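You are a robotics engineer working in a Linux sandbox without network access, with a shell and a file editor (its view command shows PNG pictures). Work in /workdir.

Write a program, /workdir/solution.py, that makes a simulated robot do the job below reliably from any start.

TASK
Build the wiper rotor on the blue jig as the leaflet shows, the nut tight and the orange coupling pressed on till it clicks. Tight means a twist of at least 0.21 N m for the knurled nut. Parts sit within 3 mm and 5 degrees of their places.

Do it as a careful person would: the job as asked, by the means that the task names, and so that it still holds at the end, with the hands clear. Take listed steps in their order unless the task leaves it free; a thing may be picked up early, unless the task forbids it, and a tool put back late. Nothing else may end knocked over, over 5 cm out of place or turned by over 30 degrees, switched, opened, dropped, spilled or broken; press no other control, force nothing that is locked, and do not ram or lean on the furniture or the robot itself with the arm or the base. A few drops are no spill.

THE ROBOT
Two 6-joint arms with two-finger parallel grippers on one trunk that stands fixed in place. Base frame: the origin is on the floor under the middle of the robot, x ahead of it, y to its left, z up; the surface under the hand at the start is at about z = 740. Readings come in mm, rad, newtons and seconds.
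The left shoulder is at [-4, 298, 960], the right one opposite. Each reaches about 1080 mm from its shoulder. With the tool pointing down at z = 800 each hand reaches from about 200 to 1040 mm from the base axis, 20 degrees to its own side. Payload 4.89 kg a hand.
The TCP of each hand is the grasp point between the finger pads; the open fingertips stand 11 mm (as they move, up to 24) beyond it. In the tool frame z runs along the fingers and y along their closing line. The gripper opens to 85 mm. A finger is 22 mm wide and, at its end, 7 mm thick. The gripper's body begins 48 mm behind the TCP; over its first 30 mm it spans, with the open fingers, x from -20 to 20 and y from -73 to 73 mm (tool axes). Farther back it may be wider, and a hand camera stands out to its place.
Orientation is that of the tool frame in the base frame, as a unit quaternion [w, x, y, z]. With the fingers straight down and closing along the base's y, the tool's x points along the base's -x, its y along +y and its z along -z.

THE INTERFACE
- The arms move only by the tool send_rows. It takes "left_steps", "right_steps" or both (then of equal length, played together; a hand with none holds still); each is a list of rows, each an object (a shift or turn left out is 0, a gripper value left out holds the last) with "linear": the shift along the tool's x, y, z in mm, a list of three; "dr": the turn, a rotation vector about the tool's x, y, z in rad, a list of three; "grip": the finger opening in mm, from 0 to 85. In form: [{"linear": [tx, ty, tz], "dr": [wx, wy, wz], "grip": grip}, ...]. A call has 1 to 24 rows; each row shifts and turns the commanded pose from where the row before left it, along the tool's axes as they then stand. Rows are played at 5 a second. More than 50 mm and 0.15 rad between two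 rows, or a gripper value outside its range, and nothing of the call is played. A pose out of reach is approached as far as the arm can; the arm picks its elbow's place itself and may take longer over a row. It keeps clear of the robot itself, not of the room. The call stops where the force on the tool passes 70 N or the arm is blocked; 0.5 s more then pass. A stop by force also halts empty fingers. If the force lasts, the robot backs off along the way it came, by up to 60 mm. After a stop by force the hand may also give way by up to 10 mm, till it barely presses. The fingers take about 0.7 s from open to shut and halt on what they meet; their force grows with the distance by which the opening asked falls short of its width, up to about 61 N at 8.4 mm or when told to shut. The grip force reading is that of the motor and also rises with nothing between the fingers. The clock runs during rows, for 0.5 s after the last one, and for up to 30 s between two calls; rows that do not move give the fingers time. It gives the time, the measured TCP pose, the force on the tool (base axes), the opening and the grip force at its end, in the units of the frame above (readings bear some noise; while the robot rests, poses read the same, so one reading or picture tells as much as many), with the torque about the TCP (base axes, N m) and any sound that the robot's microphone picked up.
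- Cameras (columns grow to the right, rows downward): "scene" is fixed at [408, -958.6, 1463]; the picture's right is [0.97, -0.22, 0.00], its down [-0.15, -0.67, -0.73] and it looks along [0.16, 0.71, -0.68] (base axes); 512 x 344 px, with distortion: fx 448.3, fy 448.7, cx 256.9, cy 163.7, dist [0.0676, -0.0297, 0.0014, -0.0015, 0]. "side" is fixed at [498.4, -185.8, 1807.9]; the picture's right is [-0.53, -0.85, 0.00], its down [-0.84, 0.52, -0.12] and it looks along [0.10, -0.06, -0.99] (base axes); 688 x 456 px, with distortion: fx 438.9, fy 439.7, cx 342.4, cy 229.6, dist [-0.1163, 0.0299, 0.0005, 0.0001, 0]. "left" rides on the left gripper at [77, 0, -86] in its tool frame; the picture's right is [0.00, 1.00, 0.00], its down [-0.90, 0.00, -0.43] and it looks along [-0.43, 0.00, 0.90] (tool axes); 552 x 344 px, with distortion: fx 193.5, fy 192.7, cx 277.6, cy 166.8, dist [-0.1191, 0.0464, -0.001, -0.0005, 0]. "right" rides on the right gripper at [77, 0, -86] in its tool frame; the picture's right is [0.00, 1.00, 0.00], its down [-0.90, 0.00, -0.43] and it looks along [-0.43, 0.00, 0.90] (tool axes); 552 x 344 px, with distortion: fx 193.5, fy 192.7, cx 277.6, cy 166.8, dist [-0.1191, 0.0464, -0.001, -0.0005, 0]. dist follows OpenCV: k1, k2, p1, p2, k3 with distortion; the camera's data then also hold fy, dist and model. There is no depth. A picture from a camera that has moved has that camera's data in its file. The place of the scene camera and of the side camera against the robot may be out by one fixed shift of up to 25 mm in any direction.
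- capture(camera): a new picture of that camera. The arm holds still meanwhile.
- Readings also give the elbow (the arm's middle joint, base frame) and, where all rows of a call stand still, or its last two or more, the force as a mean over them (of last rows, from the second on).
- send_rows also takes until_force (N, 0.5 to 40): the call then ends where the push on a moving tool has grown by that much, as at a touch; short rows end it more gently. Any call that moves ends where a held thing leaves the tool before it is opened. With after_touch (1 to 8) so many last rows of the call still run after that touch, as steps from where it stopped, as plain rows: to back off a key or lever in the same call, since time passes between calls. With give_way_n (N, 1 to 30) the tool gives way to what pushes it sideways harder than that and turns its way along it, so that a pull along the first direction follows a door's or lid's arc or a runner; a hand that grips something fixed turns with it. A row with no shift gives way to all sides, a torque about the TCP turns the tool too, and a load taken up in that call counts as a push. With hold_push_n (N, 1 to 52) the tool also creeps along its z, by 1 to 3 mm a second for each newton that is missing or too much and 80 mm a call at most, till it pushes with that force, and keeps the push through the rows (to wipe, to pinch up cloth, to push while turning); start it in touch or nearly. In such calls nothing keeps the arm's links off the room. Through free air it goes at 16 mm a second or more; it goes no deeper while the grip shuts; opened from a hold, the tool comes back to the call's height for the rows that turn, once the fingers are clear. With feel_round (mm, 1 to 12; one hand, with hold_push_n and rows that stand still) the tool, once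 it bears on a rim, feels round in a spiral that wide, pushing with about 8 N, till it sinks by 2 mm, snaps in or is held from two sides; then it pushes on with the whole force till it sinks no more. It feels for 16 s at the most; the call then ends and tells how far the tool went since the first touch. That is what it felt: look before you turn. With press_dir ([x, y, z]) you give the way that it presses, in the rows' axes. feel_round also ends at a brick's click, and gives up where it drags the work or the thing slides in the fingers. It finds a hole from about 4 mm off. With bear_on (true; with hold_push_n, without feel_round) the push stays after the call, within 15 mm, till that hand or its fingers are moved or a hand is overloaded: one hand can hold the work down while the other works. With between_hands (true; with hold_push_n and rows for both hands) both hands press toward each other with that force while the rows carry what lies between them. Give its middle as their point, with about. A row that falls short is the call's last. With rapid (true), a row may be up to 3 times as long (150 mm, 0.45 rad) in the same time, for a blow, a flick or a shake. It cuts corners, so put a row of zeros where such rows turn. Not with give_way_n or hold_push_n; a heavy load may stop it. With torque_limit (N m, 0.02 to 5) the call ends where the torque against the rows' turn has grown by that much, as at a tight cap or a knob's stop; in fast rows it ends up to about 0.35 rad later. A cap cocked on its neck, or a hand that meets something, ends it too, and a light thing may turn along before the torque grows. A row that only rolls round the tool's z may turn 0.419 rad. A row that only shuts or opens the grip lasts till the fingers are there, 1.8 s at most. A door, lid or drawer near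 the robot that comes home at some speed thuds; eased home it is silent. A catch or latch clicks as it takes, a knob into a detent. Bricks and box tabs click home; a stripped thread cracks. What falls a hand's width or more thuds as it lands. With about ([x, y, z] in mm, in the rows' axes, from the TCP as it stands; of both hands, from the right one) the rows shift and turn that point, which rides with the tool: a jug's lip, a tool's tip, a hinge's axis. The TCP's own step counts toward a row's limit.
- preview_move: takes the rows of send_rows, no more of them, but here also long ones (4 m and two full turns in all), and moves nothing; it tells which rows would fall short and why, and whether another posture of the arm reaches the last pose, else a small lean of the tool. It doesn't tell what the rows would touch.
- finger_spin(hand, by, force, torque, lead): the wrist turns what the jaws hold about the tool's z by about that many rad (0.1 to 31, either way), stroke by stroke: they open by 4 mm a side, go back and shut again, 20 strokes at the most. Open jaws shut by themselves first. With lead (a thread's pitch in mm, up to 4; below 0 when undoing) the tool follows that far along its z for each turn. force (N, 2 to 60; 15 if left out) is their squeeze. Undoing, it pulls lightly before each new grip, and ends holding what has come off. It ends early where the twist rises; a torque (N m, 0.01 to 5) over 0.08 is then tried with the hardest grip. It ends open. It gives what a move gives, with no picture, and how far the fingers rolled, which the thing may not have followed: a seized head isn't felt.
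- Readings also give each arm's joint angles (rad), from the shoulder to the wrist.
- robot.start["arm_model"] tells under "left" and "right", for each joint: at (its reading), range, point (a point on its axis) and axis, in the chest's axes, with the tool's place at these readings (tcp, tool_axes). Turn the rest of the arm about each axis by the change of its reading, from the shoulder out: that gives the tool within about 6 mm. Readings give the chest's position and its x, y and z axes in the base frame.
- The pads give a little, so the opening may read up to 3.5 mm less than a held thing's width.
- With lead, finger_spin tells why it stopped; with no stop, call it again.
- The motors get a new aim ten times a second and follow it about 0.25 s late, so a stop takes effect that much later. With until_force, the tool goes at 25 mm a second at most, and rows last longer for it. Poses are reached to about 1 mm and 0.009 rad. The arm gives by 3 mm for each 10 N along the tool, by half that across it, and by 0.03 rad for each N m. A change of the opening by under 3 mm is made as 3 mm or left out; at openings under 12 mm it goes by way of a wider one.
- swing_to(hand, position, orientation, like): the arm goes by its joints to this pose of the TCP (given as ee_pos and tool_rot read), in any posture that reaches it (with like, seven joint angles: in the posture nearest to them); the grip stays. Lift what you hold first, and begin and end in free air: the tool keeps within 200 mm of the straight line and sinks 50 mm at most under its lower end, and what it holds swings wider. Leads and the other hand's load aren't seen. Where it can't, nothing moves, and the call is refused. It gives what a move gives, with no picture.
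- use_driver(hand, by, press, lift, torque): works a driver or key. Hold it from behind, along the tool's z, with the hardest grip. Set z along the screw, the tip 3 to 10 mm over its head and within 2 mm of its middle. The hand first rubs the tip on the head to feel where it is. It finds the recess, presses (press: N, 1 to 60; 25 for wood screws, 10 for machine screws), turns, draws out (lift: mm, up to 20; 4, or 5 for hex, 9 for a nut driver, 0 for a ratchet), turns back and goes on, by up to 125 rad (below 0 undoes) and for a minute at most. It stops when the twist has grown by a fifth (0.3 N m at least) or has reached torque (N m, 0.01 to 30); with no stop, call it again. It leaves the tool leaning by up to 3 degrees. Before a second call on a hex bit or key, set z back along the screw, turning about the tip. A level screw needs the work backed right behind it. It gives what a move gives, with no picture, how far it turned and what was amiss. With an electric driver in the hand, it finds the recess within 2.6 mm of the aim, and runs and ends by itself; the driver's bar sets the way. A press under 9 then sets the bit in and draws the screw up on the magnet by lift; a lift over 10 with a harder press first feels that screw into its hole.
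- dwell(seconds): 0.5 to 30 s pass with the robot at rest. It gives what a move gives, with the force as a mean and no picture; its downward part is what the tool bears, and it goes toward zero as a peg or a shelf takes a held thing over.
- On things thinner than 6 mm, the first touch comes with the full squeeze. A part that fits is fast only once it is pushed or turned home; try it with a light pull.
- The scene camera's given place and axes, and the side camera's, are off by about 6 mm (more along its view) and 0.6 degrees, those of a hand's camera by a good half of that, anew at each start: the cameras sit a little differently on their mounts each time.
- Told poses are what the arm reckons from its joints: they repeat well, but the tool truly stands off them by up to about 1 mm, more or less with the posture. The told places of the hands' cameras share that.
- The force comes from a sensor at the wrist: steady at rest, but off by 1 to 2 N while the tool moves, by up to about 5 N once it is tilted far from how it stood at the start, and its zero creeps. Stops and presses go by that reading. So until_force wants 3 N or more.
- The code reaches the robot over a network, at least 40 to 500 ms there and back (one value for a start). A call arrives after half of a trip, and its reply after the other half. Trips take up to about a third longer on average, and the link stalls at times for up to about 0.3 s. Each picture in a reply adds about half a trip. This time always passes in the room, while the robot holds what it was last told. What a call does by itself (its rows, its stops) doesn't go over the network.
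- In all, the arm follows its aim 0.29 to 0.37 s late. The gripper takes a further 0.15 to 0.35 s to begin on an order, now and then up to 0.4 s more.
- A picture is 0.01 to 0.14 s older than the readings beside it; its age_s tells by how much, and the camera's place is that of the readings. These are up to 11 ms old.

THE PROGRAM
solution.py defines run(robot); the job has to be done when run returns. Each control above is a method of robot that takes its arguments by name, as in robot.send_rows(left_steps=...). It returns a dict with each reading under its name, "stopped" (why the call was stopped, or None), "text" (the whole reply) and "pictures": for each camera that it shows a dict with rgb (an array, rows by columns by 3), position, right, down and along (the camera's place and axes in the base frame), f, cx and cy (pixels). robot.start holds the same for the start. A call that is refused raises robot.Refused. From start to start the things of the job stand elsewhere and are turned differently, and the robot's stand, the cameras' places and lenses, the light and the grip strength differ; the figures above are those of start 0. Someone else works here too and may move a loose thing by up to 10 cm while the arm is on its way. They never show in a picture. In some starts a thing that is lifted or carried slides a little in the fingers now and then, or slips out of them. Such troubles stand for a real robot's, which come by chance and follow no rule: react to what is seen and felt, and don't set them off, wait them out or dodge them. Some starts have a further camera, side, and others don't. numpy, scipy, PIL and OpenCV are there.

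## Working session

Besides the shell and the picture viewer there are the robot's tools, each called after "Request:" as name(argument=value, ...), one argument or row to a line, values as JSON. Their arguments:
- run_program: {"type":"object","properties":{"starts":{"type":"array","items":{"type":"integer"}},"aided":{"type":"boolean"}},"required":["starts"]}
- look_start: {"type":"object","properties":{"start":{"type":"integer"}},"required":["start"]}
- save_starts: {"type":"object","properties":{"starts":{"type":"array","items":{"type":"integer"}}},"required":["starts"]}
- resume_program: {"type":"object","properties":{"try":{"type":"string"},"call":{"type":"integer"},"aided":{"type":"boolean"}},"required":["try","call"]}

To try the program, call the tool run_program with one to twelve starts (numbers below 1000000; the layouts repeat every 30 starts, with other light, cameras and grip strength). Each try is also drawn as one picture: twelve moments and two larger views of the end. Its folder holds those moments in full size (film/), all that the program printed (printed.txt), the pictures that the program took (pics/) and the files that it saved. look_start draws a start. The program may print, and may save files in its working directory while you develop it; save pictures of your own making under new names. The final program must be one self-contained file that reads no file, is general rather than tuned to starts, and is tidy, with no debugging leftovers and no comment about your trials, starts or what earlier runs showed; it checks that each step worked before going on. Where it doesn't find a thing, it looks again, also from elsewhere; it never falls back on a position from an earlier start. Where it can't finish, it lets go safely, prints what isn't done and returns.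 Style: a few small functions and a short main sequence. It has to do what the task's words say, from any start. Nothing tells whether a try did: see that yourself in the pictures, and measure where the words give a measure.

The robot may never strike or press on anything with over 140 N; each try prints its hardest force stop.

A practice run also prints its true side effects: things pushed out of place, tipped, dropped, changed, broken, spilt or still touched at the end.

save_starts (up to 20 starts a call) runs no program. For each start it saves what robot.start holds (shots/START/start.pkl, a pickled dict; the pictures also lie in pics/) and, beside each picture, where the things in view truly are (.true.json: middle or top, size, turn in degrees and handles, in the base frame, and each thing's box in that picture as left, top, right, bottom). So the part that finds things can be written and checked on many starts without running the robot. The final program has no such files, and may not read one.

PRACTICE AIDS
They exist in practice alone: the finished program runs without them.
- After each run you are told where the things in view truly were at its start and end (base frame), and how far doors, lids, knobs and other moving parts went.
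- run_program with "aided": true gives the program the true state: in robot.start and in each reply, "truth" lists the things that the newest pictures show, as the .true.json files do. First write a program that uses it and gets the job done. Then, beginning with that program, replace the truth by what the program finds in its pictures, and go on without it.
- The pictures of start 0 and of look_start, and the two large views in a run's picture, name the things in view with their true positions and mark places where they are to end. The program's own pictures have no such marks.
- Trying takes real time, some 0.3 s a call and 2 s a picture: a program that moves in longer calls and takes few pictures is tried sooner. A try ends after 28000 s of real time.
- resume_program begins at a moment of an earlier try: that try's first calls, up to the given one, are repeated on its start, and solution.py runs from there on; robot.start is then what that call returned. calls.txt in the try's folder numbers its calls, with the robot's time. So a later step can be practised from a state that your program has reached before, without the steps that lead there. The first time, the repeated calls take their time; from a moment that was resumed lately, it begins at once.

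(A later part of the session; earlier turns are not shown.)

```bash
cd /workdir && cat src/2_view.py src/3_find.py
```

```text
# ---------------------------------------------------------------- pictures

# Weights on (log brightness, log red/green, log blue/green), all taken against the table's colour.
WHITE = np.array([1.0, 0.0, 0.0])
BRASS = np.array([0.0, -0.7, -1.0])
ORANGE = np.array([0.0, 1.0, 0.5])
BLUE = np.array([0.0, -1.0, 1.0])
ANY = np.array([1.0, 3.0, 1.5])     # scales for an edge of unknown contrast


class View:
    """A hand camera's picture with the camera's corrected pose."""

    def __init__(self, picture, mount):
        self.picture = picture
        told = np.column_stack([picture["right"], picture["down"], picture["along"]])
        self.told_eye, self.told_axes = np.array(picture["position"]), Rotation.from_matrix(told).as_matrix()
        self.remount(mount)
        log = np.log(picture["rgb"].astype(np.float32) + 6)
        colour = np.dstack([log.mean(axis=2), log[..., 0] - log[..., 1], log[..., 2] - log[..., 1]])
        rows = len(colour)
        self.colour = colour - np.median(colour[rows // 8:rows // 2].reshape(-1, 3), axis=0)
        hand = (self.colour[..., 0] < -0.9).astype(np.uint8)
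        hand[:int(0.56 * rows)] = 0
        hand = cv2.dilate(hand, np.ones((13, 13), np.uint8))
        self.masked = np.where(hand[..., None] > 0, np.float32(np.nan), self.colour)

    def remount(self, mount):
        self.eye = self.told_eye + self.told_axes @ mount[:3]
        self.axes = self.told_axes @ Rotation.from_rotvec(np.radians(mount[3:])).as_matrix()

    def pixels(self, points):
        p = self.picture
        x, y, z = np.moveaxis(((points - self.eye) @ self.axes).astype(np.float32), -1, 0)
        x, y = (np.clip(c / np.maximum(z, 1e-3), -3, 3) for c in (x, y))
        k1, k2, p1, p2, k3 = (float(k) for k in p["dist"])
        r2 = x * x + y * y
        radial = 1 + r2 * (k1 + r2 * (k2 + r2 * k3))
        return (p["f"] * (x * radial + 2 * p1 * x * y + p2 * (r2 + 2 * x * x)) + p["cx"],
                p["fy"] * (y * radial + p1 * (r2 + 2 * y * y) + 2 * p2 * x * y) + p["cy"])

    def sample(self, points, masked=True):
        """Colours seen at a 2-D array of points; NaN outside the picture and on the hand."""
        u, v = (c.astype(np.float32) for c in self.pixels(points))
        return cv2.remap(self.masked if masked else self.colour, u, v, cv2.INTER_CUBIC,
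                         borderValue=(np.nan,) * 3)


class Plan:
    """The views' common top view of a level rectangle: what lies at height z is sharp in it."""

    def __init__(self, views, low, high, z, scale):
        self.low, self.scale = np.asarray(low, float), scale
        x, y = np.meshgrid(*(np.arange(a, b, scale) for a, b in zip(low, high)), indexing="ij")
        points = np.dstack([x, y, np.full_like(x, z)])
        layers = [view.sample(points) for view in views]
        for view, layer in zip(views, layers):
            layer[np.hypot(x - view.eye[0], y - view.eye[1]) > 1.5 * (view.eye[2] - z)] = np.nan
        layers = np.sort(layers, axis=0)
        count = np.isfinite(layers).sum(axis=0, keepdims=True)
        middle = [np.take_along_axis(layers, np.maximum(count - k, 0) // 2, 0)[0] for k in (0, 1)]
        self.colour = (middle[0] + middle[1]) / 2

    def place(self, index):
        return self.low + self.scale * np.asarray(index)

    def blobs(self, tint, level):
        """Patches of one tint: (middle, area, long and short width, direction of the long one)."""
        mask = (np.nan_to_num(self.colour) @ tint > level).astype(np.uint8)
        mask = cv2.morphologyEx(mask, cv2.MORPH_CLOSE, np.ones((3, 3), np.uint8))
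        found = []
        for outline in cv2.findContours(mask, cv2.RETR_EXTERNAL, cv2.CHAIN_APPROX_NONE)[0]:
            hull = cv2.convexHull(outline[:, 0, ::-1].copy())
            middle, sides, angle = cv2.minAreaRect(hull)
            sides = (np.array(sides) + 1) * self.scale
            found.append((self.place(middle), cv2.contourArea(hull) * self.scale ** 2,
                          sides.max(), sides.min(), angle + 90 * sides.argmax()))
        return found

    def edge_field(self, tint):
        """Edge directions as complex numbers up to length 1; doubled angles where the sign is unknown."""
        image = cv2.GaussianBlur(self.colour, (5, 5), 1.0 / self.scale)
        slope = [-np.nan_to_num(np.gradient(image, self.scale, axis=k)) for k in (0, 1)]
        slope = slope[0] + 1j * slope[1]
        if tint is None:
            slope = slope * ANY
            return (slope ** 2).sum(axis=2) / ((abs(slope) ** 2).sum(axis=2) + 0.025 ** 2)
        slope = slope @ tint
        return slope / np.hypot(abs(slope), 0.03)

    def match(self, field, edges, yaw=0.0):
        """How well a set of edges fits at each place of the plan, from -1 to 1."""
        points, normals = edges.placed((0, 0), yaw)
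        reach = int(abs(points[:, :2]).max() / self.scale) + 2
        kernel = np.zeros((2 * reach + 1,) * 2, complex)
        normals = (normals[:, 0] + 1j * normals[:, 1]) ** (2 if edges.tint is None else 1)
        np.add.at(kernel, tuple(np.round(points[:, :2] / self.scale).astype(int).T + reach), normals / len(points))
        return sum(cv2.filter2D(f(field).astype(np.float32), -1, f(kernel).astype(np.float32),
                                borderType=cv2.BORDER_CONSTANT) for f in (np.real, np.imag))

    def peaks(self, score, level, apart):
        """Indices of the local maxima above `level`, best first."""
        size = 2 * int(apart / self.scale) + 1
        tops = np.argwhere((score >= cv2.dilate(score, np.ones((size, size), np.uint8))) & (score > level))
        return sorted(map(tuple, tops), key=lambda index: -score[index])


@dataclass
class Edges:
    """Level edges of a part about its axis, heights above its foot.  `tint` falls along the normals."""
    points: np.ndarray
    normals: np.ndarray
    tint: np.ndarray = None
    wall: float = 0.0       # where a wall of the same tint faces the camera, the edge lies this much lower

    def placed(self, xy, yaw, foot=0.0):
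        turn = about_z(yaw)
        return self.points @ turn.T + at(xy, foot), self.normals @ turn.T

    def contrast(self, view, shifts, gap=1.0):
        """How sharply the edges stand out in a view when they are moved by each of the shifts."""
        inside, outside = (view.sample(self.points + shifts[:, None] + side * self.normals, masked=False)
                           for side in (-gap, gap))
        return np.tanh(2 * np.nan_to_num(inside - outside) @ self.tint).mean(axis=1)

    def trace(self, view, xy, yaw, foot, span, masked=True):
        """Looks across each edge point for the edge: (points, normals, offsets, NaN where there is none)."""
        points, normals = self.placed(xy, yaw, foot)
        points[((view.eye - points) * normals).sum(axis=1) > 0, 2] -= self.wall
        points, normals = points[np.isfinite(points[:, 2])], normals[np.isfinite(points[:, 2])]
        pixel = np.linalg.norm(view.eye - at(xy, foot + self.points[0, 2])) / view.picture["f"]
        steps = np.arange(-span - 2 * pixel, span + 2 * pixel, pixel / 8)
        seen = view.sample(points[:, None] + normals[:, None] * steps[:, None], masked)
        shown = np.isfinite(seen).all(axis=(1, 2))
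        slope = -8 * gaussian_filter1d(seen[shown], 5, axis=1, order=1)
        slope = np.linalg.norm(slope * ANY, axis=2) if self.tint is None else slope @ self.tint
        slope, steps = slope[:, 15:-15], steps[15:-15]
        best = slope.argmax(axis=1)
        clear = (best > 0) & (best < len(steps) - 1) & (slope.max(axis=1) > 0.025)
        return points[shown], normals[shown], np.where(clear, steps[best], np.nan)


def rim(radius, height, tint=None, wall=0.0, centres=((0, 0),)):
    """Circles; a negative radius stands for a hole's rim."""
    around = np.pad(heading(np.linspace(0, 360, int(np.clip(5 * abs(radius), 20, 120)), endpoint=False)), ((0, 0), (0, 1)))
    points = np.vstack([around * abs(radius) + at(centre, height) for centre in centres])
    return Edges(points, np.tile(around * np.sign(radius), (len(centres), 1)), tint, wall)


def star(height):
    """The outline that the shaft's foot and the top spider share."""
    sides = [((x, 11 * s), (0, s)) for x in np.arange(22, 48, 2.5) for s in (-1, 1)]
    end = [((48, 0) + 11 * n, n) for n in heading(np.arange(-90, 91, 15))]
    hub = [(21 * n, n) for n in heading(np.arange(40, 81, 8))]
    arm = [(at(p, height), at(n, 0)) for p, n in sides + end + hub]
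    return Edges(*(np.vstack([np.array(c) @ about_z(a).T for a in ARMS]) for c in zip(*arm)))


def grid(*axes):
    return np.stack(np.meshgrid(*axes, indexing="ij"), axis=-1).reshape(-1, len(axes))


def pads():
    """The open finger pads' outline, with the TCP at the origin and the tool upright."""
    lines = [((-11.1, 47.5, -9.2), (-11.1, 49, -9.2), (-1, 0, 0), 6),
             ((-8.1, 42.2, -9.2), (5, 42.3, -9.2), (0, -1, 0), 10),
             ((11.1, 43.8, -5.2), (11.1, 43.7, 22.2), (0.44, -0.9, 0), 12)]
    points, normals = (np.vstack(c) for c in zip(*[(np.linspace(a, b, n), [out] * n) for a, b, out, n in lines]))
    return Edges(*(np.vstack([c, c * (1, -1, 1)]) for c in (points, normals)), -WHITE)


def fit(shape, views, xy, yaw=0.0, foot=TABLE, spans=(4, 2, 1.5), masked=True):
    """Pulls a shape onto the edges in the views: (xy, yaw, share of its edges that agree)."""
    xy, share = np.array(xy, float), 0.0
    for span in spans:
        traced = [edges.trace(view, xy, yaw, foot, span, masked) for view in views for edges in shape]
        points, normals, offsets = (np.concatenate(c) for c in zip(*traced))
        good = np.isfinite(offsets)
        if good.sum() < 12:
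            return xy, yaw, 0.0
        arm, n = points[good, :2] - xy, normals[good, :2]
        effect = np.column_stack([n, np.radians(arm[:, 0] * n[:, 1] - arm[:, 1] * n[:, 0])])
        weights = np.ones(len(n))
        for _ in range(12):
            change = np.linalg.solve(effect.T * weights @ effect + 1e-3 * np.eye(3), effect.T * weights @ offsets[good])
            miss = offsets[good] - effect @ change
            weights = 1 / (1 + (miss / (0.25 * span)) ** 2)
        xy, yaw = xy + change[:2], yaw + change[2]
        share = (abs(miss) < 0.8).sum() / max(len(offsets), sum(len(e.points) for e in shape) * 0.6)
    return xy, yaw, share


def bar_scores(views, feet, tips, radius):
    """How clearly a round bar shows in the views, from 0 to 1, for each pair of ends."""
    axis = np.linspace(feet, tips, 24, axis=1)
    scores = []
    for view in views:
        side = np.cross(view.eye - axis, (tips - feet)[:, None])
        side /= np.linalg.norm(side, axis=2, keepdims=True)
        gap = 0.7 * np.linalg.norm(view.eye - axis.mean(axis=(0, 1))) / view.picture["f"]
        for sign in (-1, 1):
            step = view.sample(axis + sign * (radius + gap) * side) - view.sample(axis + sign * (radius - gap) * side)
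            step = np.linalg.norm(step.reshape(len(axis), 4, 6, 3).mean(axis=2) * ANY, axis=2)
            scores.append(step / (step + 0.12))
    scores = np.concatenate(scores, axis=1)
    return np.nansum(scores, axis=1) / np.maximum(np.isfinite(scores).sum(axis=1), 8)


def find_rod(views, foot, bare, leaning=True):
    """The tip of a rod that leans from `foot`, or stands upright near it, and is bare from a height on."""
    shift, length = np.zeros(2), KINDS["rod"].height
    for reach, count in ((14, 29), (1.2, 13)):
        shifts = shift + grid(*[np.linspace(-reach, reach, count)] * 2)
        ends = [foot + np.column_stack([shifts * (h / length if leaning else 1), np.full(len(shifts), h)])
                for h in (bare - foot[2], length - 4)]
        scores = bar_scores(views, *ends, 4)
        shift = shifts[scores.argmax()]
    return Part("rod", foot[:2] + shift, 0, scores.max())


# ---------------------------------------------------------------- the parts

ARMS = (0, 120, 240)
SOCKETS = 48 * heading(ARMS)
BOLTS = 70 * heading((60, 180, 300))
JIG = [rim(81.1, 8, BLUE, wall=np.nan), rim(5.6, 13.8, WHITE, centres=BOLTS)]
RACK_SLOTS = np.array([(0, 0), (0, 45), (0, -45)])
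LEAFLET = Edges(grid([0], np.arange(-210, 211, 6), [0]), np.tile([-1, 0, 0], (71, 1)), WHITE)


@dataclass
class Kind:
    shape: list
    radius: float
    height: float
    width: float        # between the fingers
    hang: float         # from the TCP down to the part's foot


KINDS = {
    "shaft": Kind([star(8)], 60, 184, 11.6, 159),
    "rod": Kind([], 4, 134, 8, 132),
    "bush": Kind([rim(9, 11.5, BRASS, wall=11.5), rim(-4.6, 11.5, WHITE)], 9, 12, 17.8, 26.5),
    "roller": Kind([rim(12, 32, WHITE), rim(-4.6, 32, WHITE)], 12, 32, 23.7, 42),
    "spider": Kind([star(7.5), rim(-7, 18, WHITE), rim(-4.4, 7.5, centres=SOCKETS)], 60, 18, 30, 33.5),
    "disc": Kind([rim(49.4, 2), rim(-7, 13, WHITE)], 50, 13, 28, 29),
    "nut": Kind([rim(15.7, 11.5, BRASS, wall=11.5), rim(-7, 11.5, WHITE)], 16, 12, 32, 26),
    "coupling": Kind([rim(13, 19.5, ORANGE, wall=19.5)], 13, 27, 25.7, 29),
}

# The leaflet's order: the part, its rod (None on the shaft), and the height of its foot when it is in place.
STEPS = ([("shaft", None, JIG_TOP)]
         + [(name, rod, JIG_TOP + height)
            for name, height in [("rod", 4), ("bush", 16), ("roller", 28), ("roller", 60), ("roller", 92)]
            for rod in range(3)]
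         + [(name, None, JIG_TOP + height)
            for name, height in [("spider", 126), ("disc", 144), ("nut", 157), ("coupling", 169)]])
ROD_FOOT, ROD_TIP, SHAFT_TIP = JIG_TOP + 4, JIG_TOP + 138, JIG_TOP + 184


@dataclass(eq=False)
class Part:
    name: str
    xy: np.ndarray
    yaw: float = 0.0
    score: float = 0.0

    def around(self, points):
        """Points given about the part's own axis, on the table."""
        return self.xy + points @ about_z(self.yaw)[:2, :2].T


def find_jig(arm):
    """The jig's rough place, from the first of several viewpoints that shows it."""
    for eye in [(540, -250), (680, -250), (400, -250), (540, -550), (540, 0), (680, -550)]:
        view = arm.look_from(at(eye, TABLE + 420), 0)
        plan = Plan([view], (250, -900), (1150, 400), JIG_TOP - 3, 2.0)
        for xy, area, long, short, _ in plan.blobs(BLUE, 0.22):
            if 145 < short and long < 190 and area < 0.87 * long * short:
                return xy
    raise Trouble("the blue jig was not found")


def calibrate(arm, views, jig=None):
    """Fits the camera's mount to the open fingers in the views, and to the jig if that is given."""
    def misses(guess):
        found = [guess[:6] / (8, 8, 16, 0.3, 0.3, 0.3)]
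        for view, rays, points, normals in sightings:
            view.remount(guess[:6])
            rays = rays @ view.axes.T
            if view is not hand:
                points, normals = points @ about_z(guess[8]).T + at(guess[6:], 0), normals @ about_z(guess[8]).T
            hits = view.eye + rays * ((points[:, 2] - view.eye[2]) / rays[:, 2])[:, None]
            found.append(((hits - points) * normals).sum(axis=1) * (3 if view is hand else 1))
        return np.concatenate(found)

    def sight(view, edges, xy, yaw, foot, span):
        view.remount(guess[:6])
        points, normals, offsets = edges.trace(view, xy, yaw, foot, span, masked=view is not hand)
        good, turn = np.isfinite(offsets), about_z(yaw)
        rays = (points + normals * offsets[:, None] - view.eye) @ view.axes
        return view, rays[good], (points[good] - at(xy, 0)) @ turn, normals[good] @ turn

    hand = arm.from_hand(views)
    hand.remount(np.zeros(6))
    shifts = grid(np.arange(-10, 10.1), np.arange(-8, 8.1), np.arange(-14, 14.1, 2))
    shift = shifts[pads().contrast(hand, shifts).argmax()]
    guess = np.concatenate([-shift @ hand.axes, np.zeros(3), at(jig.xy, jig.yaw) if jig else np.zeros(3)])
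    for span in (11, 6, 4, 2.5, 2):
        if jig and span == 4:
            yaws = np.arange(-60, 60.0)
            bolts = np.array([[at(xy, JIG_TOP + 2) for xy in Part("jig", guess[6:8], a).around(BOLTS)] for a in yaws])
            guess[8] = yaws[np.nansum([view.sample(bolts)[..., 0] for view in views], axis=(0, 2)).argmax()]
        sightings = [sight(hand, pads(), (0, 0), 0, 0, 1.5)]
        sightings += [sight(view, edges, guess[6:8], guess[8], TABLE, span)
                      for view in views if jig for edges in JIG[:1 if span > 5 else 2]]
        result = least_squares(misses, guess, loss="soft_l1", f_scale=span / 4)
        guess = result.x
    if len(result.fun) < (300 if jig else 40) or np.median(abs(result.fun)) > 0.9:
        raise Trouble("the hand camera could not be calibrated")
    arm.mount = guess[:6]
    note('mount', arm.mount, np.median(abs(result.fun)), guess[6:])  # DBG
    for view in views:
        view.remount(arm.mount)
    if jig:
        jig.xy, jig.yaw = guess[6:8], guess[8]


def find_rack(views, jig):
    """The rack, turned so that its x points away from the jig."""
    plan = Plan(views, jig.xy - 300, jig.xy + 300, TABLE + 3, 2.0)
    for xy, _, long, short, direction in plan.blobs(-WHITE, 0.6):
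        if 150 < long < 185 and 22 < short < 70:
            away = direction + 90 * np.sign(heading(direction + 90) @ (xy - jig.xy))
            return Part("rack", xy - heading(away) * (short - 32) / 2, (away + 180) % 360 - 180)
    raise Trouble("the rack of rods was not found")


def find_leaflet(views, rack):
    """The middle of the leaflet's lower edge, behind the rack."""
    plan = Plan(views, rack.xy - 330, rack.xy + 330, TABLE + 3, 3.0)
    field, yaws = plan.edge_field(WHITE), rack.yaw + np.arange(-8, 8.1)
    scores = np.array([plan.match(field, LEAFLET, yaw) for yaw in yaws])
    best, *index = np.unravel_index(scores.argmax(), scores.shape)
    return Part("leaflet", plan.place(index), yaws[best], scores.max())


def near(views, xy, count=5):
    return sorted(views, key=lambda view: np.linalg.norm(view.eye - at(xy, TABLE)))[:count]


def find_large(views, low, high):
    """Shafts, spiders and discs within a rectangle."""
    plan = Plan(views, low, high, TABLE + 8, 1.5)
    field, yaws = plan.edge_field(None), np.arange(0, 120, 5)
    scores = np.array([plan.match(field, star(8), yaw) for yaw in yaws])
    found = []
    for index in plan.peaks(scores.max(axis=0), 0.42, 45):
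        score = scores[(slice(None),) + index]
        xy, yaw, _ = fit(KINDS["shaft"].shape, near(views, plan.place(index)), plan.place(index), yaws[score.argmax()])
        stem = bar_scores(near(views, xy), at(xy, TABLE + 45)[None], at(xy, TABLE + 120)[None], 8)[0]
        note('star', xy, score.max(), stem)  # DBG
        found.append(Part("shaft" if stem > 0.46 else "spider", xy, yaw, score.max()))
    plan = Plan(views, low, high, TABLE + 2, 1.5)
    score = plan.match(plan.edge_field(None), KINDS["disc"].shape[0])
    return found + [Part("disc", plan.place(index), 0, score[index]) for index in plan.peaks(score, 0.42, 45)]


def find_small(views, low, high):
    """Rollers, bushes, nuts and couplings within a rectangle."""
    plan = Plan(views, low, high, TABLE + 32, 1.5)
    field = plan.edge_field(WHITE)
    score = np.minimum(*(plan.match(field, edges) for edges in KINDS["roller"].shape))
    found = [Part("roller", plan.place(index), 0, score[index]) for index in plan.peaks(score, 0.72, 15)]
    plan = Plan(views, low, high, TABLE + 7, 1.5)
    for name, tint, level, least, most in [("bush", BRASS, 0.2, 11, 25), ("nut", BRASS, 0.2, 26, 42),
                                           ("coupling", ORANGE, 0.25, 20, 46)]:
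        for xy, _, long, short, _ in plan.blobs(tint, level):
            if least < short and long < most:
                xy, _, share = fit(KINDS[name].shape, near(views, xy), xy)
                found.append(Part(name, xy, 0, share))
    return found
```

```bash
cd /workdir && cat src/4_bench.py src/5_handle.py
```

```text
# ---------------------------------------------------------------- what stands where

def columns(places, radius, top):
    """Upright cylinders as rows of (x, y, radius, top)."""
    return np.array([(x, y, radius, top) for x, y in np.reshape(places, (-1, 2))]).reshape(-1, 4)


def bulk(part, foot=TABLE):
    """A part as columns."""
    kind = KINDS[part.name]
    if part.name in ("shaft", "spider"):
        arms = part.around(np.vstack([SOCKETS, SOCKETS * 2 / 3]))
        return np.vstack([columns(arms, 12, foot + (16 if part.name == "shaft" else 8)), columns(part.xy, 21, foot + 8),
                          columns(part.xy, 8 if part.name == "shaft" else 15, foot + kind.height)])
    if part.name == "disc":
        return np.vstack([columns(part.xy, kind.radius, foot + 2), columns(part.xy, 14, foot + kind.height)])
    return columns(part.xy, kind.radius + 2 * (part.name == "rod"), foot + kind.height + 4 * (part.name == "rod"))


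class Bench:
    """The arms, and what is known of the things on the table."""

    def __init__(self, robot):
        self.robot = robot
        self.left, self.arm = Arm(robot, "left"), Arm(robot, "right")
        self.jig = self.rack = self.leaflet = self.bare = None
        self.loose = []
        self.tips = []          # where the tips of the rods on the rotor lean to
        self.done = 0           # steps of the leaflet

    def seat(self, rod):
        return self.jig.xy if rod is None else self.jig.around(SOCKETS[rod])

    def obstacles(self, done=None, but=None, used_up=False):
        """Everything but one loose part as columns, as it stands now or with so many steps done."""
        done = self.done if done is None else done
        needed = {name for name, _, _ in STEPS[done if used_up else 0:]}
        slope = [columns(self.leaflet.around(grid([back], np.arange(-205, 206, 20.5))), 12, TABLE + 1.73 * back)
                 for back in range(12, 160, 16)]
        return np.vstack([columns(self.jig.xy, 80.5, JIG_TOP), columns(self.jig.around(BOLTS), 6, JIG_TOP + 4),
                          columns(self.jig.xy, 44, JIG_TOP + 12), *slope,
                          columns(self.rack.around(grid([0], np.arange(-72, 73, 8))), 16.5, TABLE + 32)]
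                         + [bulk(part) for part in self.loose if part is not but and part.name in needed]
                         + [bulk(Part(name, self.seat(rod), self.jig.yaw), foot)
                            for name, rod, foot in STEPS[:done]])


def gap(points, obstacles):
    """The least distance from any of the points to any of the columns."""
    aside = np.linalg.norm(points[:, None, :2] - obstacles[:, :2], axis=2) - obstacles[:, 2]
    return np.maximum(aside, points[:, 2:] - obstacles[:, 3]).min(initial=99)


def underside(opening):
    """Points on the underside of the hand, in the tool frame."""
    half = opening / 2
    slabs = [(-11, 11, half, half + 7, 24), (-11, 11, half, half + 13, 18), (-14, 14, half, half + 30, -17),
             (-19, 19, 0, half + 44, -45), (-19, 19, 0, 70, -66), (-53, 0, 0, 20, -80), (62, 97, 0, 14, -81),
             (-26, 26, 0, 37, -95), (0, 70, 0, 20, -100)]
    points = np.vstack([grid(np.linspace(x0, x1, int(x1 - x0) // 9 + 2), np.linspace(y0, y1, int(y1 - y0) // 9 + 2), [z])
                        for x0, x1, y0, y1, z in slabs])
    return np.vstack([points, points * (1, -1, 1)])


@dataclass
class Grasp:
    """How the hand holds a part that stands upright."""
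    name: str
    tilt: float
    foot: np.ndarray        # the part's foot, from the TCP in the tool frame
    turn: float = 0.0       # the part's yaw less the hand's

    def pos(self, xy, foot, yaw):
        """Where the TCP is when the part's foot is at a given place."""
        return at(xy, foot) - tool_axes(yaw, self.tilt) @ self.foot

    @property
    def opening(self):
        return KINDS[self.name].width + 13


def grasps(name):
    """The ways to hold a part, the plainest first, each with what it costs in mm of clearance."""
    for tilt in (0, 10, -10, 18, -18, 26, 34):
        for aside in (0, -5, 5) if name == "bush" else (0,):
            pad = np.array([aside, 0, 18])
            below = KINDS[name].hang - 18 + (11 + abs(aside)) * abs(np.sin(np.radians(tilt)))
            yield Grasp(name, tilt, pad - below * tool_axes(0, tilt)[2]), 2 * bool(tilt) + abs(tilt) / 10 + abs(aside) / 4


def clearances(arm, grasp, xy, foot, obstacles, yaws):
    """The room round the hand with a part's foot at a place, for each yaw; -99 where that is out of reach."""
    obstacles = obstacles[np.linalg.norm(obstacles[:, :2] - xy, axis=1) - obstacles[:, 2] < 300]
    close = obstacles[np.linalg.norm(obstacles[:, :2] - xy, axis=1) - obstacles[:, 2] < 170]
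    hand, room = underside(grasp.opening), np.full(len(yaws), -99.0)
    for k, yaw in enumerate(yaws):
        pos = grasp.pos(xy, foot, yaw)
        wrist = arm.wrist(pos, yaw, grasp.tilt)
        if wrist is not None and arm.reaches(at(pos, TRAVEL), yaw, grasp.tilt):
            room[k] = min(gap(pos + hand @ tool_axes(yaw, grasp.tilt).T, close),
                          gap(wrist - 48 * UP, obstacles + (0, 0, 40, 0)))
    return room


def best_yaw(arm, grasp, xy, foot, obstacles, yaws=None):
    """The yaw that leaves the hand the most room, within reason, and winds the wrist least: (yaw, room)."""
    yaws = np.arange(-180, 180, 7.5) if yaws is None else yaws
    room = clearances(arm, grasp, xy, foot, obstacles, yaws)
    best = np.argmax(np.minimum(room, 10) - abs(arm.unwound(xy, yaws) - arm.bearing(xy)) / 90)
    return yaws[best], room[best]


def plan_pick(arm, part, obstacles, upright=False, least=2.0):
    """The best way for an arm to take a loose part, as (grasp, yaw), or None."""
    best, value = None, -np.inf
    for grasp, cost in grasps(part.name):
        if 10 - cost > value and not (upright and grasp.tilt):
            yaw, room = best_yaw(arm, grasp, part.xy, TABLE + 4 * (part.name == "rod"), obstacles)
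            if room >= least and min(room, 10) - cost > value:
                best, value = (grasp, yaw), min(room, 10) - cost
    return best


# ---------------------------------------------------------------- looking round

def park(arm):
    arm.travel(at(arm.base + (360, 100 if arm.side == "left" else -100, 0), TABLE + 340), 0, height=TABLE + 280)


def look_round(bench, xy):
    """Pictures of a place from all sides."""
    return [bench.arm.look_from(at(xy - back * heading(yaw), TABLE + 330), yaw)
            for yaw, back in [(0, 130), (-140, 150), (-90, 20), (0, 0), (150, 150), (90, 20)]]


def survey(bench, views=()):
    """Lists the loose parts anew; where some are missing, it looks again from the other side."""
    arm, jig = bench.arm, bench.jig
    wanted = Counter(name for name, _, _ in STEPS[bench.done:])
    low, high = jig.xy - (330, 520), jig.xy + (300, 470)
    arm.rise()
    arm.grip(85)
    tag("survey")  # DBG
    for yaw, lane in [(90, -40), (-90, 40)]:
        stations = np.arange(-450, 250, 115) * np.sin(np.radians(yaw))
        views = list(views) + [arm.look_from(at(jig.xy + (lane + 40 * (-1) ** k, y), TABLE + 350), yaw)
                               for k, y in enumerate(stations[::-1])]
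        found = [find_rod(near(views, xy, 8), at(xy, TABLE + 4), TABLE + 50, leaning=False)
                 for xy in bench.rack.around(RACK_SLOTS)]
        note("rods", *found)  # DBG
        found = [rod for rod in found if rod.score > 0.45] + find_large(views, low, high) + find_small(views, low, high)
        found = [part for part in found if np.linalg.norm(part.xy - jig.xy) > 85]
        found.sort(key=lambda part: np.linalg.norm(part.xy - jig.xy))
        bench.loose = [part for name in wanted for part in [p for p in found if p.name == name][:wanted[name]]]
        note("found", *found)  # DBG
        if len(bench.loose) == sum(wanted.values()):
            break
    bench.bare = Plan(views, low, high, TABLE, 5.0)
    return views


def prepare(bench):
    """Finds the jig, calibrates the camera on it, and finds everything else."""
    park(bench.left)
    bench.jig = Part("jig", find_jig(bench.arm))
    views = look_round(bench, bench.jig.xy)
    calibrate(bench.arm, views, bench.jig)
    bench.rack = find_rack(views, bench.jig)
    bench.leaflet = find_leaflet(survey(bench, views), bench.rack)
    note(bench.jig, bench.rack, bench.leaflet)  # DBG


# ---------------------------------------------------------------- taking and putting

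def pick(bench, arm, part, grasp, yaw):
    """Takes a loose part, after a close look at it."""
    kind, foot = KINDS[part.name], TABLE + 4 * (part.name == "rod")
    arm.travel(at(grasp.pos(part.xy, foot, yaw), TRAVEL), yaw, grasp.tilt)
    arm.grip(grasp.opening)
    arm.go(grasp.pos(part.xy, foot + 40, yaw))
    tag("hover", part.name, part.xy, part.yaw)  # DBG
    if kind.shape:
        xy, part.yaw, share = fit(kind.shape, [arm.look()], part.xy, part.yaw)
        note("hover", part.name, xy, xy - part.xy, share, "yaw", yaw, "tilt", grasp.tilt)  # DBG
        if share < 0.4:
            raise Lost(f"the {part.name} is no longer where it was")
        part.xy = xy
    arm.look() if not kind.shape else None  # DBG
    pos = grasp.pos(part.xy, foot, yaw)
    arm.go(pos + 32 * UP, step=12)
    if arm.feel(pos) and arm.pos[2] > pos[2] + 2.5:
        raise Lost(f"something is in the way at the {part.name}")
    arm.grip(0)
    note("gripped", arm.pos, arm.pos - pos, arm.width, arm.reply[arm.side + "_grip_force"], arm.force)  # DBG
    if abs(arm.width - kind.width) > 2.5:
        arm.grip(grasp.opening)
        raise Lost(f"the fingers did not close on the {part.name}")
    grasp.turn = part.yaw - yaw
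    arm.held = grasp
    bench.loose.remove(part)
    arm.go(pos + 40 * UP, step=12)
    tag("lifted", part.name)  # DBG
    arm.look()  # DBG


def carry(arm, xy, foot, yaw):
    """Brings the held part's foot over a place.  The shaft hangs low enough to need no more lift."""
    height = TRAVEL - 40 * (arm.held.name == "shaft")
    arm.travel(arm.held.pos(xy, foot, yaw), yaw, arm.held.tilt, height)
    tag("over", arm.held.name, xy, foot)  # DBG
    arm.look()  # DBG


def foot_of(arm):
    return arm.pos + arm.axes @ arm.held.foot


def lower(arm, xy, foot):
    """Feels the held part down till its foot is at a height or it touches; returns the foot's height."""
    arm.feel(arm.held.pos(xy, foot, arm.yaw))
    note("lowered", foot_of(arm), "aim", xy, foot)  # DBG
    return foot_of(arm)[2]


def release(arm):
    opening, arm.held = arm.held.opening, None
    arm.grip(opening)
    arm.go(arm.aim + 45 * UP, step=15)
    arm.rise()


def free_spot(bench, arm, part):
    """A bare place, clear of everything, that `arm` reaches and the right hand reaches upright."""
    plan, obstacles = bench.bare, bench.obstacles(len(STEPS))
    plain = np.linalg.norm(np.nan_to_num(plan.colour, nan=1) * (1, 4, 2), axis=2) < 0.45
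    spots = plan.place(np.argwhere(cv2.distanceTransform(plain.astype(np.uint8), cv2.DIST_L2, 5) * plan.scale
                                   > KINDS[part.name].radius + 15))
    spots = np.array([xy for xy in spots[::7] if np.linalg.norm(xy - bench.jig.xy) > 150
                      and all(a.reaches(at(xy, TRAVEL + 30), a.bearing(xy)) for a in (arm, bench.arm))]).reshape(-1, 2)
    if not len(spots):
        raise Trouble(f"there is no free place for the {part.name}")
    room = np.array([gap(at(xy, TABLE - 99)[None], obstacles) for xy in spots]) - KINDS[part.name].radius
    return spots[np.argmax(np.minimum(room, 50) - np.linalg.norm(spots - part.xy, axis=1) / 15)]


def put_down(bench, arm):
    """Stands the held part on a free place on the table."""
    grasp = arm.held
    part = Part(grasp.name, foot_of(arm)[:2])
    part.xy = free_spot(bench, arm, part)
    yaw, _ = best_yaw(arm, grasp, part.xy, TABLE, bench.obstacles())
    part.yaw = yaw + grasp.turn
    note("put down", part)  # DBG
    carry(arm, part.xy, TABLE + 40, yaw)
    lower(arm, part.xy, TABLE - 4)
    release(arm)
    bench.loose.append(part)


def shift(bench, part):
    """Moves a part to where the right hand can take it upright; the left hand helps where it must."""
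    for arm in (bench.arm, bench.left):
        way = plan_pick(arm, part, bench.obstacles(but=part))
        if way:
            break
    else:
        raise Trouble(f"neither hand can get at the {part.name}")
    if arm is bench.left:
        park(bench.arm)
        arm.grip(85)
        calibrate(arm, [arm.look_from(at(part.xy - (150, y), TABLE + 330), 0) for y in (-120, -60, 0)])
    pick(bench, arm, part, *way)
    put_down(bench, arm)
    if arm is bench.left:
        park(arm)


def make_room(bench):
    """Shifts the parts that the right hand could not take upright once the rotor has grown."""
    for part in list(bench.loose):
        stage = max(k for k, step in enumerate(STEPS) if step[0] == part.name)
        if part.name not in ("shaft", "rod") and not plan_pick(bench.arm, part, bench.obstacles(stage, part, True), True):
            shift(bench, part)


def take(bench, name, goal):
    """Picks up the part of that name which is nearest to its goal."""
    for _ in range(3):
        parts = sorted((p for p in bench.loose if p.name == name), key=lambda p: np.linalg.norm(p.xy - goal))
        if not parts:
            raise Lost(f"no {name} was found")
        for part in parts:
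            way = plan_pick(bench.arm, part, bench.obstacles(but=part), upright=name != "rod")
            if way:
                return pick(bench, bench.arm, part, *way)
        shift(bench, parts[0])
    raise Trouble(f"the hand cannot get at the {name}")
```

```bash
cd /workdir && cat src/6_steps.py src/7_debug.py dev.py build.sh lib0.py
```

```text
# ---------------------------------------------------------------- the steps

NUDGES = np.vstack([(0, 0), 2 * heading((0, 180, 90, 270)), 3.5 * heading((0, 180, 45, 225, 135, 315))])


def present(bench, rod, foot, above):
    """Brings the held part over its place, turned as it must sit and with room for the hand."""
    arm, grasp = bench.arm, bench.arm.held
    yaws = bench.jig.yaw - grasp.turn + np.array(ARMS) if grasp.name in ("shaft", "spider") else None
    seat, obstacles = bench.seat(rod), bench.obstacles()
    others = obstacles[np.linalg.norm(obstacles[:, :2] - seat, axis=1) > 1]
    yaw, room = best_yaw(arm, grasp, seat, foot, others, yaws)
    note("present", grasp.name, yaw, room)  # DBG
    if room < 0:
        raise Trouble(f"there is no room for the hand to fit the {grasp.name}")
    carry(arm, bench.tips[rod] if grasp.name in ("bush", "roller") else seat, above, yaw)


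def enter(arm, xy, above, goal, play=2.5):
    """Lowers the held part to a height; where it catches, it is lifted and tried a little aside."""
    for nudge in NUDGES @ about_z(arm.yaw)[:2, :2].T:
        arm.go(arm.held.pos(xy + nudge, above, arm.yaw), step=10)
        reached = lower(arm, xy + nudge, goal - 2)
        if reached < goal + play:
            return
        above = min(above, reached + 6)
        arm.go(arm.held.pos(xy + nudge, above, arm.yaw), step=10)
    raise Trouble(f"the {arm.held.name} does not go into its place")


def stand(bench, rod, foot):
    """The shaft between the jig's pins, or a rod into its socket."""
    present(bench, rod, foot, foot + 20)
    enter(bench.arm, bench.seat(rod), foot + 20, foot)
    release(bench.arm)


def thread(bench, rod, foot):
    """A bush or a roller over the tip of its rod, and down as far as the rod lets the hand go."""
    arm = bench.arm
    lowest = max(foot - 2, ROD_TIP - 43 - KINDS[arm.held.name].hang)
    present(bench, rod, lowest, ROD_TIP + 8)
    enter(arm, bench.tips[rod], ROD_TIP + 8, ROD_TIP - 12)
    arm.go(arm.held.pos(bench.seat(rod), ROD_TIP - 20, arm.yaw), step=3)
    lower(arm, bench.seat(rod), lowest)
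    tag("threaded", arm.held.name, rod)  # DBG
    arm.look()  # DBG
    release(arm)


def slide_on(bench, rod, foot):
    """The spider or the disc down over the shaft."""
    present(bench, rod, foot, SHAFT_TIP + 8)
    enter(bench.arm, bench.jig.xy, SHAFT_TIP + 8, foot)
    release(bench.arm)


def screw_on(bench, rod, foot):
    """The nut onto the thread, and down it till it is tight."""
    arm = bench.arm
    present(bench, rod, foot, SHAFT_TIP + 8)
    enter(arm, bench.jig.xy, SHAFT_TIP + 8, foot + 10)
    arm.held = None
    for _ in range(5):
        reply = arm.read(bench.robot.finger_spin(hand=arm.side, by=24, force=15, torque=0.32, lead=2.2))
        log(arm, [], {}); note("spin", arm.pos, reply.get("fingers rolled"), reply["text"][-90:])  # DBG
        if "rose to the torque" in reply["text"]:
            return arm.rise()
    raise Trouble("the nut did not come tight")


def press_on(bench, rod, foot):
    """The coupling onto the shaft's tip, and down till it clicks."""
    arm = bench.arm
    present(bench, rod, foot, SHAFT_TIP + 8)
    enter(arm, bench.jig.xy, SHAFT_TIP + 8, foot + 8.5)
    for push in (20, 30, 40, 50):
        reply = arm.send([{}] * 8, hold_push_n=push)
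        note("press", push, foot_of(arm), arm.force)  # DBG
        if "heard:" in reply["text"]:
            return release(arm)
    raise Trouble("the coupling did not click")


FITTING = {"shaft": stand, "rod": stand, "bush": thread, "roller": thread,
           "spider": slide_on, "disc": slide_on, "nut": screw_on, "coupling": press_on}


def inspect(bench, name, rod, foot):
    """Looks at the rotor: finds where its rods lean to, and tells whether a part is in its place."""
    arm = bench.arm
    arm.grip(85)
    tag("inspect", name, rod, foot)  # DBG
    views = [arm.look_from(at(bench.jig.xy + offset, TRAVEL + 86), 0) for offset in 85 * heading((90, 150, 210, 270))]
    fitted, bench.tips = STEPS[:bench.done + 1], []
    for k in range(min(bench.done, 3)):
        bare = max([JIG_TOP + 16] + [z + KINDS[n].height for n, r, z in fitted if r == k and n != "rod"])
        found = find_rod(views, at(bench.seat(k), ROD_FOOT), min(bare + 3, ROD_TIP - 12))
        if bare > ROD_TIP - 20:
            top, _, found.score = fit(KINDS["roller"].shape[:1], views, bench.seat(k), 0, bare - 32, (7, 4, 2))
            found.xy = bench.seat(k) + (top - bench.seat(k)) * (ROD_TIP - ROD_FOOT) / (bare - ROD_FOOT)
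        note("tip", k, found.xy - bench.seat(k), found.score)  # DBG
        bench.tips.append(found.xy)
    if name != "rod":
        xy, yaw, share = fit(KINDS[name].shape, views, bench.seat(rod), bench.jig.yaw, foot)
        note("in place", name, xy - bench.seat(rod), yaw, share)  # DBG
    return True


def attempt(bench, action):
    """Does something; where a part was not where it should be, it looks round and tries again."""
    for _ in range(4):
        try:
            return action(bench)
        except Lost as why:
            print(f"{why}; looking again")
            note("LOST", str(why))  # DBG
            failure = why
            bench.left.rise()
            park(bench.left)
            survey(bench)
    raise failure


def next_step(bench):
    name, rod, foot = STEPS[bench.done]
    note("STEP", bench.done, name, rod, bench.arm.reply["time"])  # DBG
    take(bench, name, bench.seat(rod))
    FITTING[name](bench, rod, foot)
    if not inspect(bench, name, rod, foot):
        raise Lost(f"the {name} is not in its place")
    bench.done += 1


def run(robot):
    bench = Bench(robot)
    try:
        prepare(bench)
        attempt(bench, make_room)
        while bench.done < len(STEPS):
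            attempt(bench, next_step)
        print("The rotor is built, the nut is tight and the coupling has clicked.")
    except (Trouble, robot.Refused) as why:
        note("STOPPED", str(why))  # DBG
        print(f"Stopped: {why}.  Not done:", ", ".join(name for name, _, _ in STEPS[bench.done:]))


_LOG = {"call": 0, "pics": []}


def note(*things):
    def short(x):
        if isinstance(x, Part):
            return "%s %s yaw %.1f sc %.2f" % (x.name, np.round(x.xy, 1), x.yaw, x.score)
        return np.round(x, 2).tolist() if isinstance(x, (np.ndarray, float, np.floating)) else x
    with open("log.txt", "a") as f:
        print("#%d" % _LOG["call"], *[short(x) for x in things], file=f)


def log(arm, rows, options):
    _LOG["call"] += 1
    r = arm.reply
    heard = [line for line in r["text"].split("\n") if line.startswith("heard")]
    if arm.held and abs(arm.width - _LOG.get("w", 0)) > 0.5 and _LOG.get("held"):
        note("    width changed", _LOG["w"], arm.width)
    _LOG["w"], _LOG["held"] = arm.width, arm.held
    if r["stopped"] or heard:
        note("   ", arm.side, arm.pos, "F", arm.force, "w", arm.width, heard, (r["stopped"] or "").replace("the force on the tool changed by as much as was asked", "TOUCH").split("; the commanded")[0][:150])


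def log_look(arm, reply):
    _LOG["call"] += 1
    import pickle
    _LOG["pics"].append(dict(call=_LOG["call"], side=arm.side, pos=arm.pos, axes=arm.axes, yaw=arm.yaw, tilt=arm.tilt, width=arm.width,
                             mount=arm.mount, truth=reply.get("truth"), tag=_LOG.get("tag")))
    pickle.dump(_LOG["pics"], open("looks.pkl", "wb"))


def tag(*what):
    _LOG["tag"] = what
import importlib.util, subprocess, glob, sys
import numpy as np, cv2
from lib0 import loadpic, start, truth, sheet, zoom, ortho
np.set_printoptions(suppress=True, precision=2, linewidth=170)
exec(''.join(open(f).read() for f in sorted(glob.glob('/workdir/src/[1-8]_*.py'))))
def rpics(run, s, cam='right'):
    return [loadpic(f) for f in sorted(glob.glob(f'/workdir/runs/{run:03d}_start{s}/pics/*{cam}.png'))[1:]]
def tparts(s, name):
    return [np.array(t['centre'], float) for t in truth(s % 30) if t['name'] == name]
def tjig(s):
    return np.mean(tparts(s, 'guide rod'), axis=0)[:2] - (140, 0)
def vortho(v, c, half, z, n=300):
    g = np.linspace(half, -half, n); X, Y = np.meshgrid(g + c[0], g + c[1], indexing='ij')
    u, w = v.pixels(np.dstack([X, Y, np.full_like(X, z)]))
    return cv2.remap(v.picture['rgb'], u.astype(np.float32), w.astype(np.float32), cv2.INTER_CUBIC)[..., ::-1].copy()
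def bright(im, k=None):
    im = im.astype(np.float32); return np.clip(im * (k or min(2.5, 245 / np.percentile(im, 99.7))), 0, 255).astype(np.uint8)
class FakeArm(Arm):
    def __init__(self):
        self.mount=np.zeros(6); p=np.radians(25.48); al=np.array([-np.sin(p),0,np.cos(p)]); r=np.array([0,1.,0])
        self.seats=[np.column_stack([[76.87,0,-85.86],r,np.cross(al,r),al])]
def setup(run,s,n=8):
    arm=FakeArm(); V=[View(p,arm.mount) for p in rpics(run,s)]
    jig=Part('jig',tjig(s)+(3,-5)); calibrate(arm,V[:n],jig)
    for v in V: v.remount(arm.mount)
    return arm,V,jig
def planimg(plan):
    c=np.nan_to_num(plan.colour); L,a,b=c[...,0],c[...,1],c[...,2]; g=L-(a+b)/3
    return np.clip(np.exp(np.dstack([g+b,g,g+a]))*120,0,255).astype(np.uint8)[::-1,::-1].copy()
class PlanArm(FakeArm):
    def __init__(self,side):
        FakeArm.__init__(self); S=start(0); self.side=side
        self.base=np.array(S["arm_model"][side]["point"][0])+S["chest position"]
def fakebench(s):
    b=Bench.__new__(Bench); b.arm=PlanArm('right'); b.left=PlanArm('left'); j=tjig(s)
    b.jig=Part('jig',j); b.rack=Part('rack',j+(140,0)); b.leaflet=Part('leaflet',j+(188,0)); b.done=0
    b.loose=[Part(n,c[:2]) for n,t in (('rod','guide rod'),('bush','thrust bush'),('roller','wiper roller')) for c in tparts(s,t)]
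    return b
import pickle
def looks(run,s):
    d=f'/workdir/runs/{run:03d}_start{s}'; L=pickle.load(open(glob.glob(d+'/**/looks.pkl',recursive=True)[0],'rb'))
    fs=sorted(f for f in glob.glob(d+'/pics/*.png') if not f.split('/')[-1].startswith('000_'))
    fs.sort(key=lambda f:int(f.split('/')[-1].split('_')[0])); assert len(fs)==len(L),(len(fs),len(L))
    for l,f in zip(L,fs): l['file']=f
    return L
def lview(l): return View(loadpic(l['file']),l['mount'])
def crop(v,X,half=30,n=300,pts=None,gamma=.75):
    X=np.asarray(X,float); u,w=v.pixels(X); h=half*v.picture['f']/((X-v.eye)@v.axes[:,2]); k=n/(2*h)
    M=np.array([[k,0,n/2-k*u],[0,k,n/2-k*w]],float)
    im=cv2.warpAffine(v.picture['rgb'][...,::-1].copy(),M,(n,n),flags=cv2.INTER_CUBIC); im=(255*(im/255.)**gamma).astype(np.uint8)
    for P,c in pts or []:
        for a,b in zip(*v.pixels(np.asarray(P,float))): cv2.circle(im,(int(round(k*(a-u)+n/2)),int(round(k*(b-w)+n/2))),1,c,-1)
    return im
def tnear(l,name,xy):
    T=[t for t in l['truth'] or [] if name in t['name']]
    return min(T,key=lambda t:np.linalg.norm(np.array(t['centre'][:len(xy)])-xy)) if T else None
#!/bin/sh
# dev build (with debug lines); "./build.sh final" strips them
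cd /workdir
if [ "$1" = final ]; then cat src/[1-6]_*.py | grep -v '# DBG' > solution.py
else cat src/[1-7]_*.py $1 > solution.py; fi
python3 -c "import solution"
import numpy as np, cv2, pickle, json, glob
def proj(p,X):
    X=np.asarray(X,float)-np.array(p['position'])
    z=X@np.array(p['along']); x=X@np.array(p['right'])/z; y=X@np.array(p['down'])/z
    k1,k2,p1,p2,k3=p['dist']; r2=x*x+y*y; d=1+k1*r2+k2*r2*r2+k3*r2**3
    return np.stack([p['f']*(x*d+2*p1*x*y+p2*(r2+2*x*x))+p['cx'],p['fy']*(y*d+p1*(r2+2*y*y)+2*p2*x*y)+p['cy']],-1)
def ortho(p,x0,x1,y0,y1,z,res):
    xs=np.arange(x1,x0,-res); ys=np.arange(y1,y0,-res)
    X,Y=np.meshgrid(xs,ys,indexing='ij')
    uv=proj(p,np.stack([X,Y,np.full_like(X,z)],-1)).astype(np.float32)
    return cv2.remap(p['rgb'],uv[...,0],uv[...,1],cv2.INTER_CUBIC)
def start(s): return pickle.load(open(f'/workdir/shots/{s}/start.pkl','rb'))
def truth(s):
    T={}
    for f in glob.glob(f'/workdir/shots/{s}/pics/*.true.json'):
        for t in json.load(open(f))['things']: T[(t['name'],tuple(t['centre']))]=t
    return list(T.values())
def loadpic(path):
    p=json.load(open(path.replace('.png','.json'))); p['rgb']=cv2.imread(path)[...,::-1].copy()
    for k in ['position','right','down','along','dist']: p[k]=np.array(p[k],float)
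    return p
def ray(p,uv):
    K=np.array([[p['f'],0,p['cx']],[0,p['fy'],p['cy']],[0,0,1]])
    x,y=cv2.undistortPointsIter(np.array(uv,float).reshape(1,1,2),K,np.array(p['dist']),None,None,(3,50,1e-8)).ravel()
    d=x*p['right']+y*p['down']+p['along']; return d/np.linalg.norm(d)
def tri(obs):
    A=np.zeros((3,3)); b=np.zeros(3)
    for p,uv in obs:
        d=ray(p,uv); M=np.eye(3)-np.outer(d,d); A+=M; b+=M@p['position']
    return np.linalg.solve(A,b)
def zoom(p,X,half,n=400,gain=True):
    X=np.array(X,float); a=X-p['position']; a/=np.linalg.norm(a)
    up=p['down'] if abs(a[2])>0.95 else np.array([0,0,1.])
    r=np.cross(a,up); r/=np.linalg.norm(r); d=np.cross(a,r)
    g=np.linspace(-half,half,n); U,V=np.meshgrid(g,g)
    uv=proj(p,X+U[...,None]*r+V[...,None]*d).astype(np.float32)
    im=cv2.remap(p['rgb'],uv[...,0],uv[...,1],cv2.INTER_LANCZOS4).astype(np.float32)
    if gain: im=im*min(2.0,245/np.percentile(im,99.5))
    return np.clip(im,0,255).astype(np.uint8)[...,::-1].copy()
def sheet(ims,cols,name='v/a.png'):
    ims=list(ims); h=max(i.shape[0] for i in ims); w=max(i.shape[1] for i in ims)
    ims=[cv2.copyMakeBorder(i,0,h-i.shape[0],0,w-i.shape[1],0) for i in ims]
    while len(ims)%cols: ims.append(ims[0]*0)
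    cv2.imwrite(name,np.vstack([np.hstack(ims[i:i+cols]) for i in range(0,len(ims),cols)]))
def pics(run,cam='right'):
    d=glob.glob(f'/workdir/runs/{run:03d}_*')[0]
    return [loadpic(f) for f in sorted(glob.glob(f'{d}/pics/*{cam}.png'))[1:]]
```

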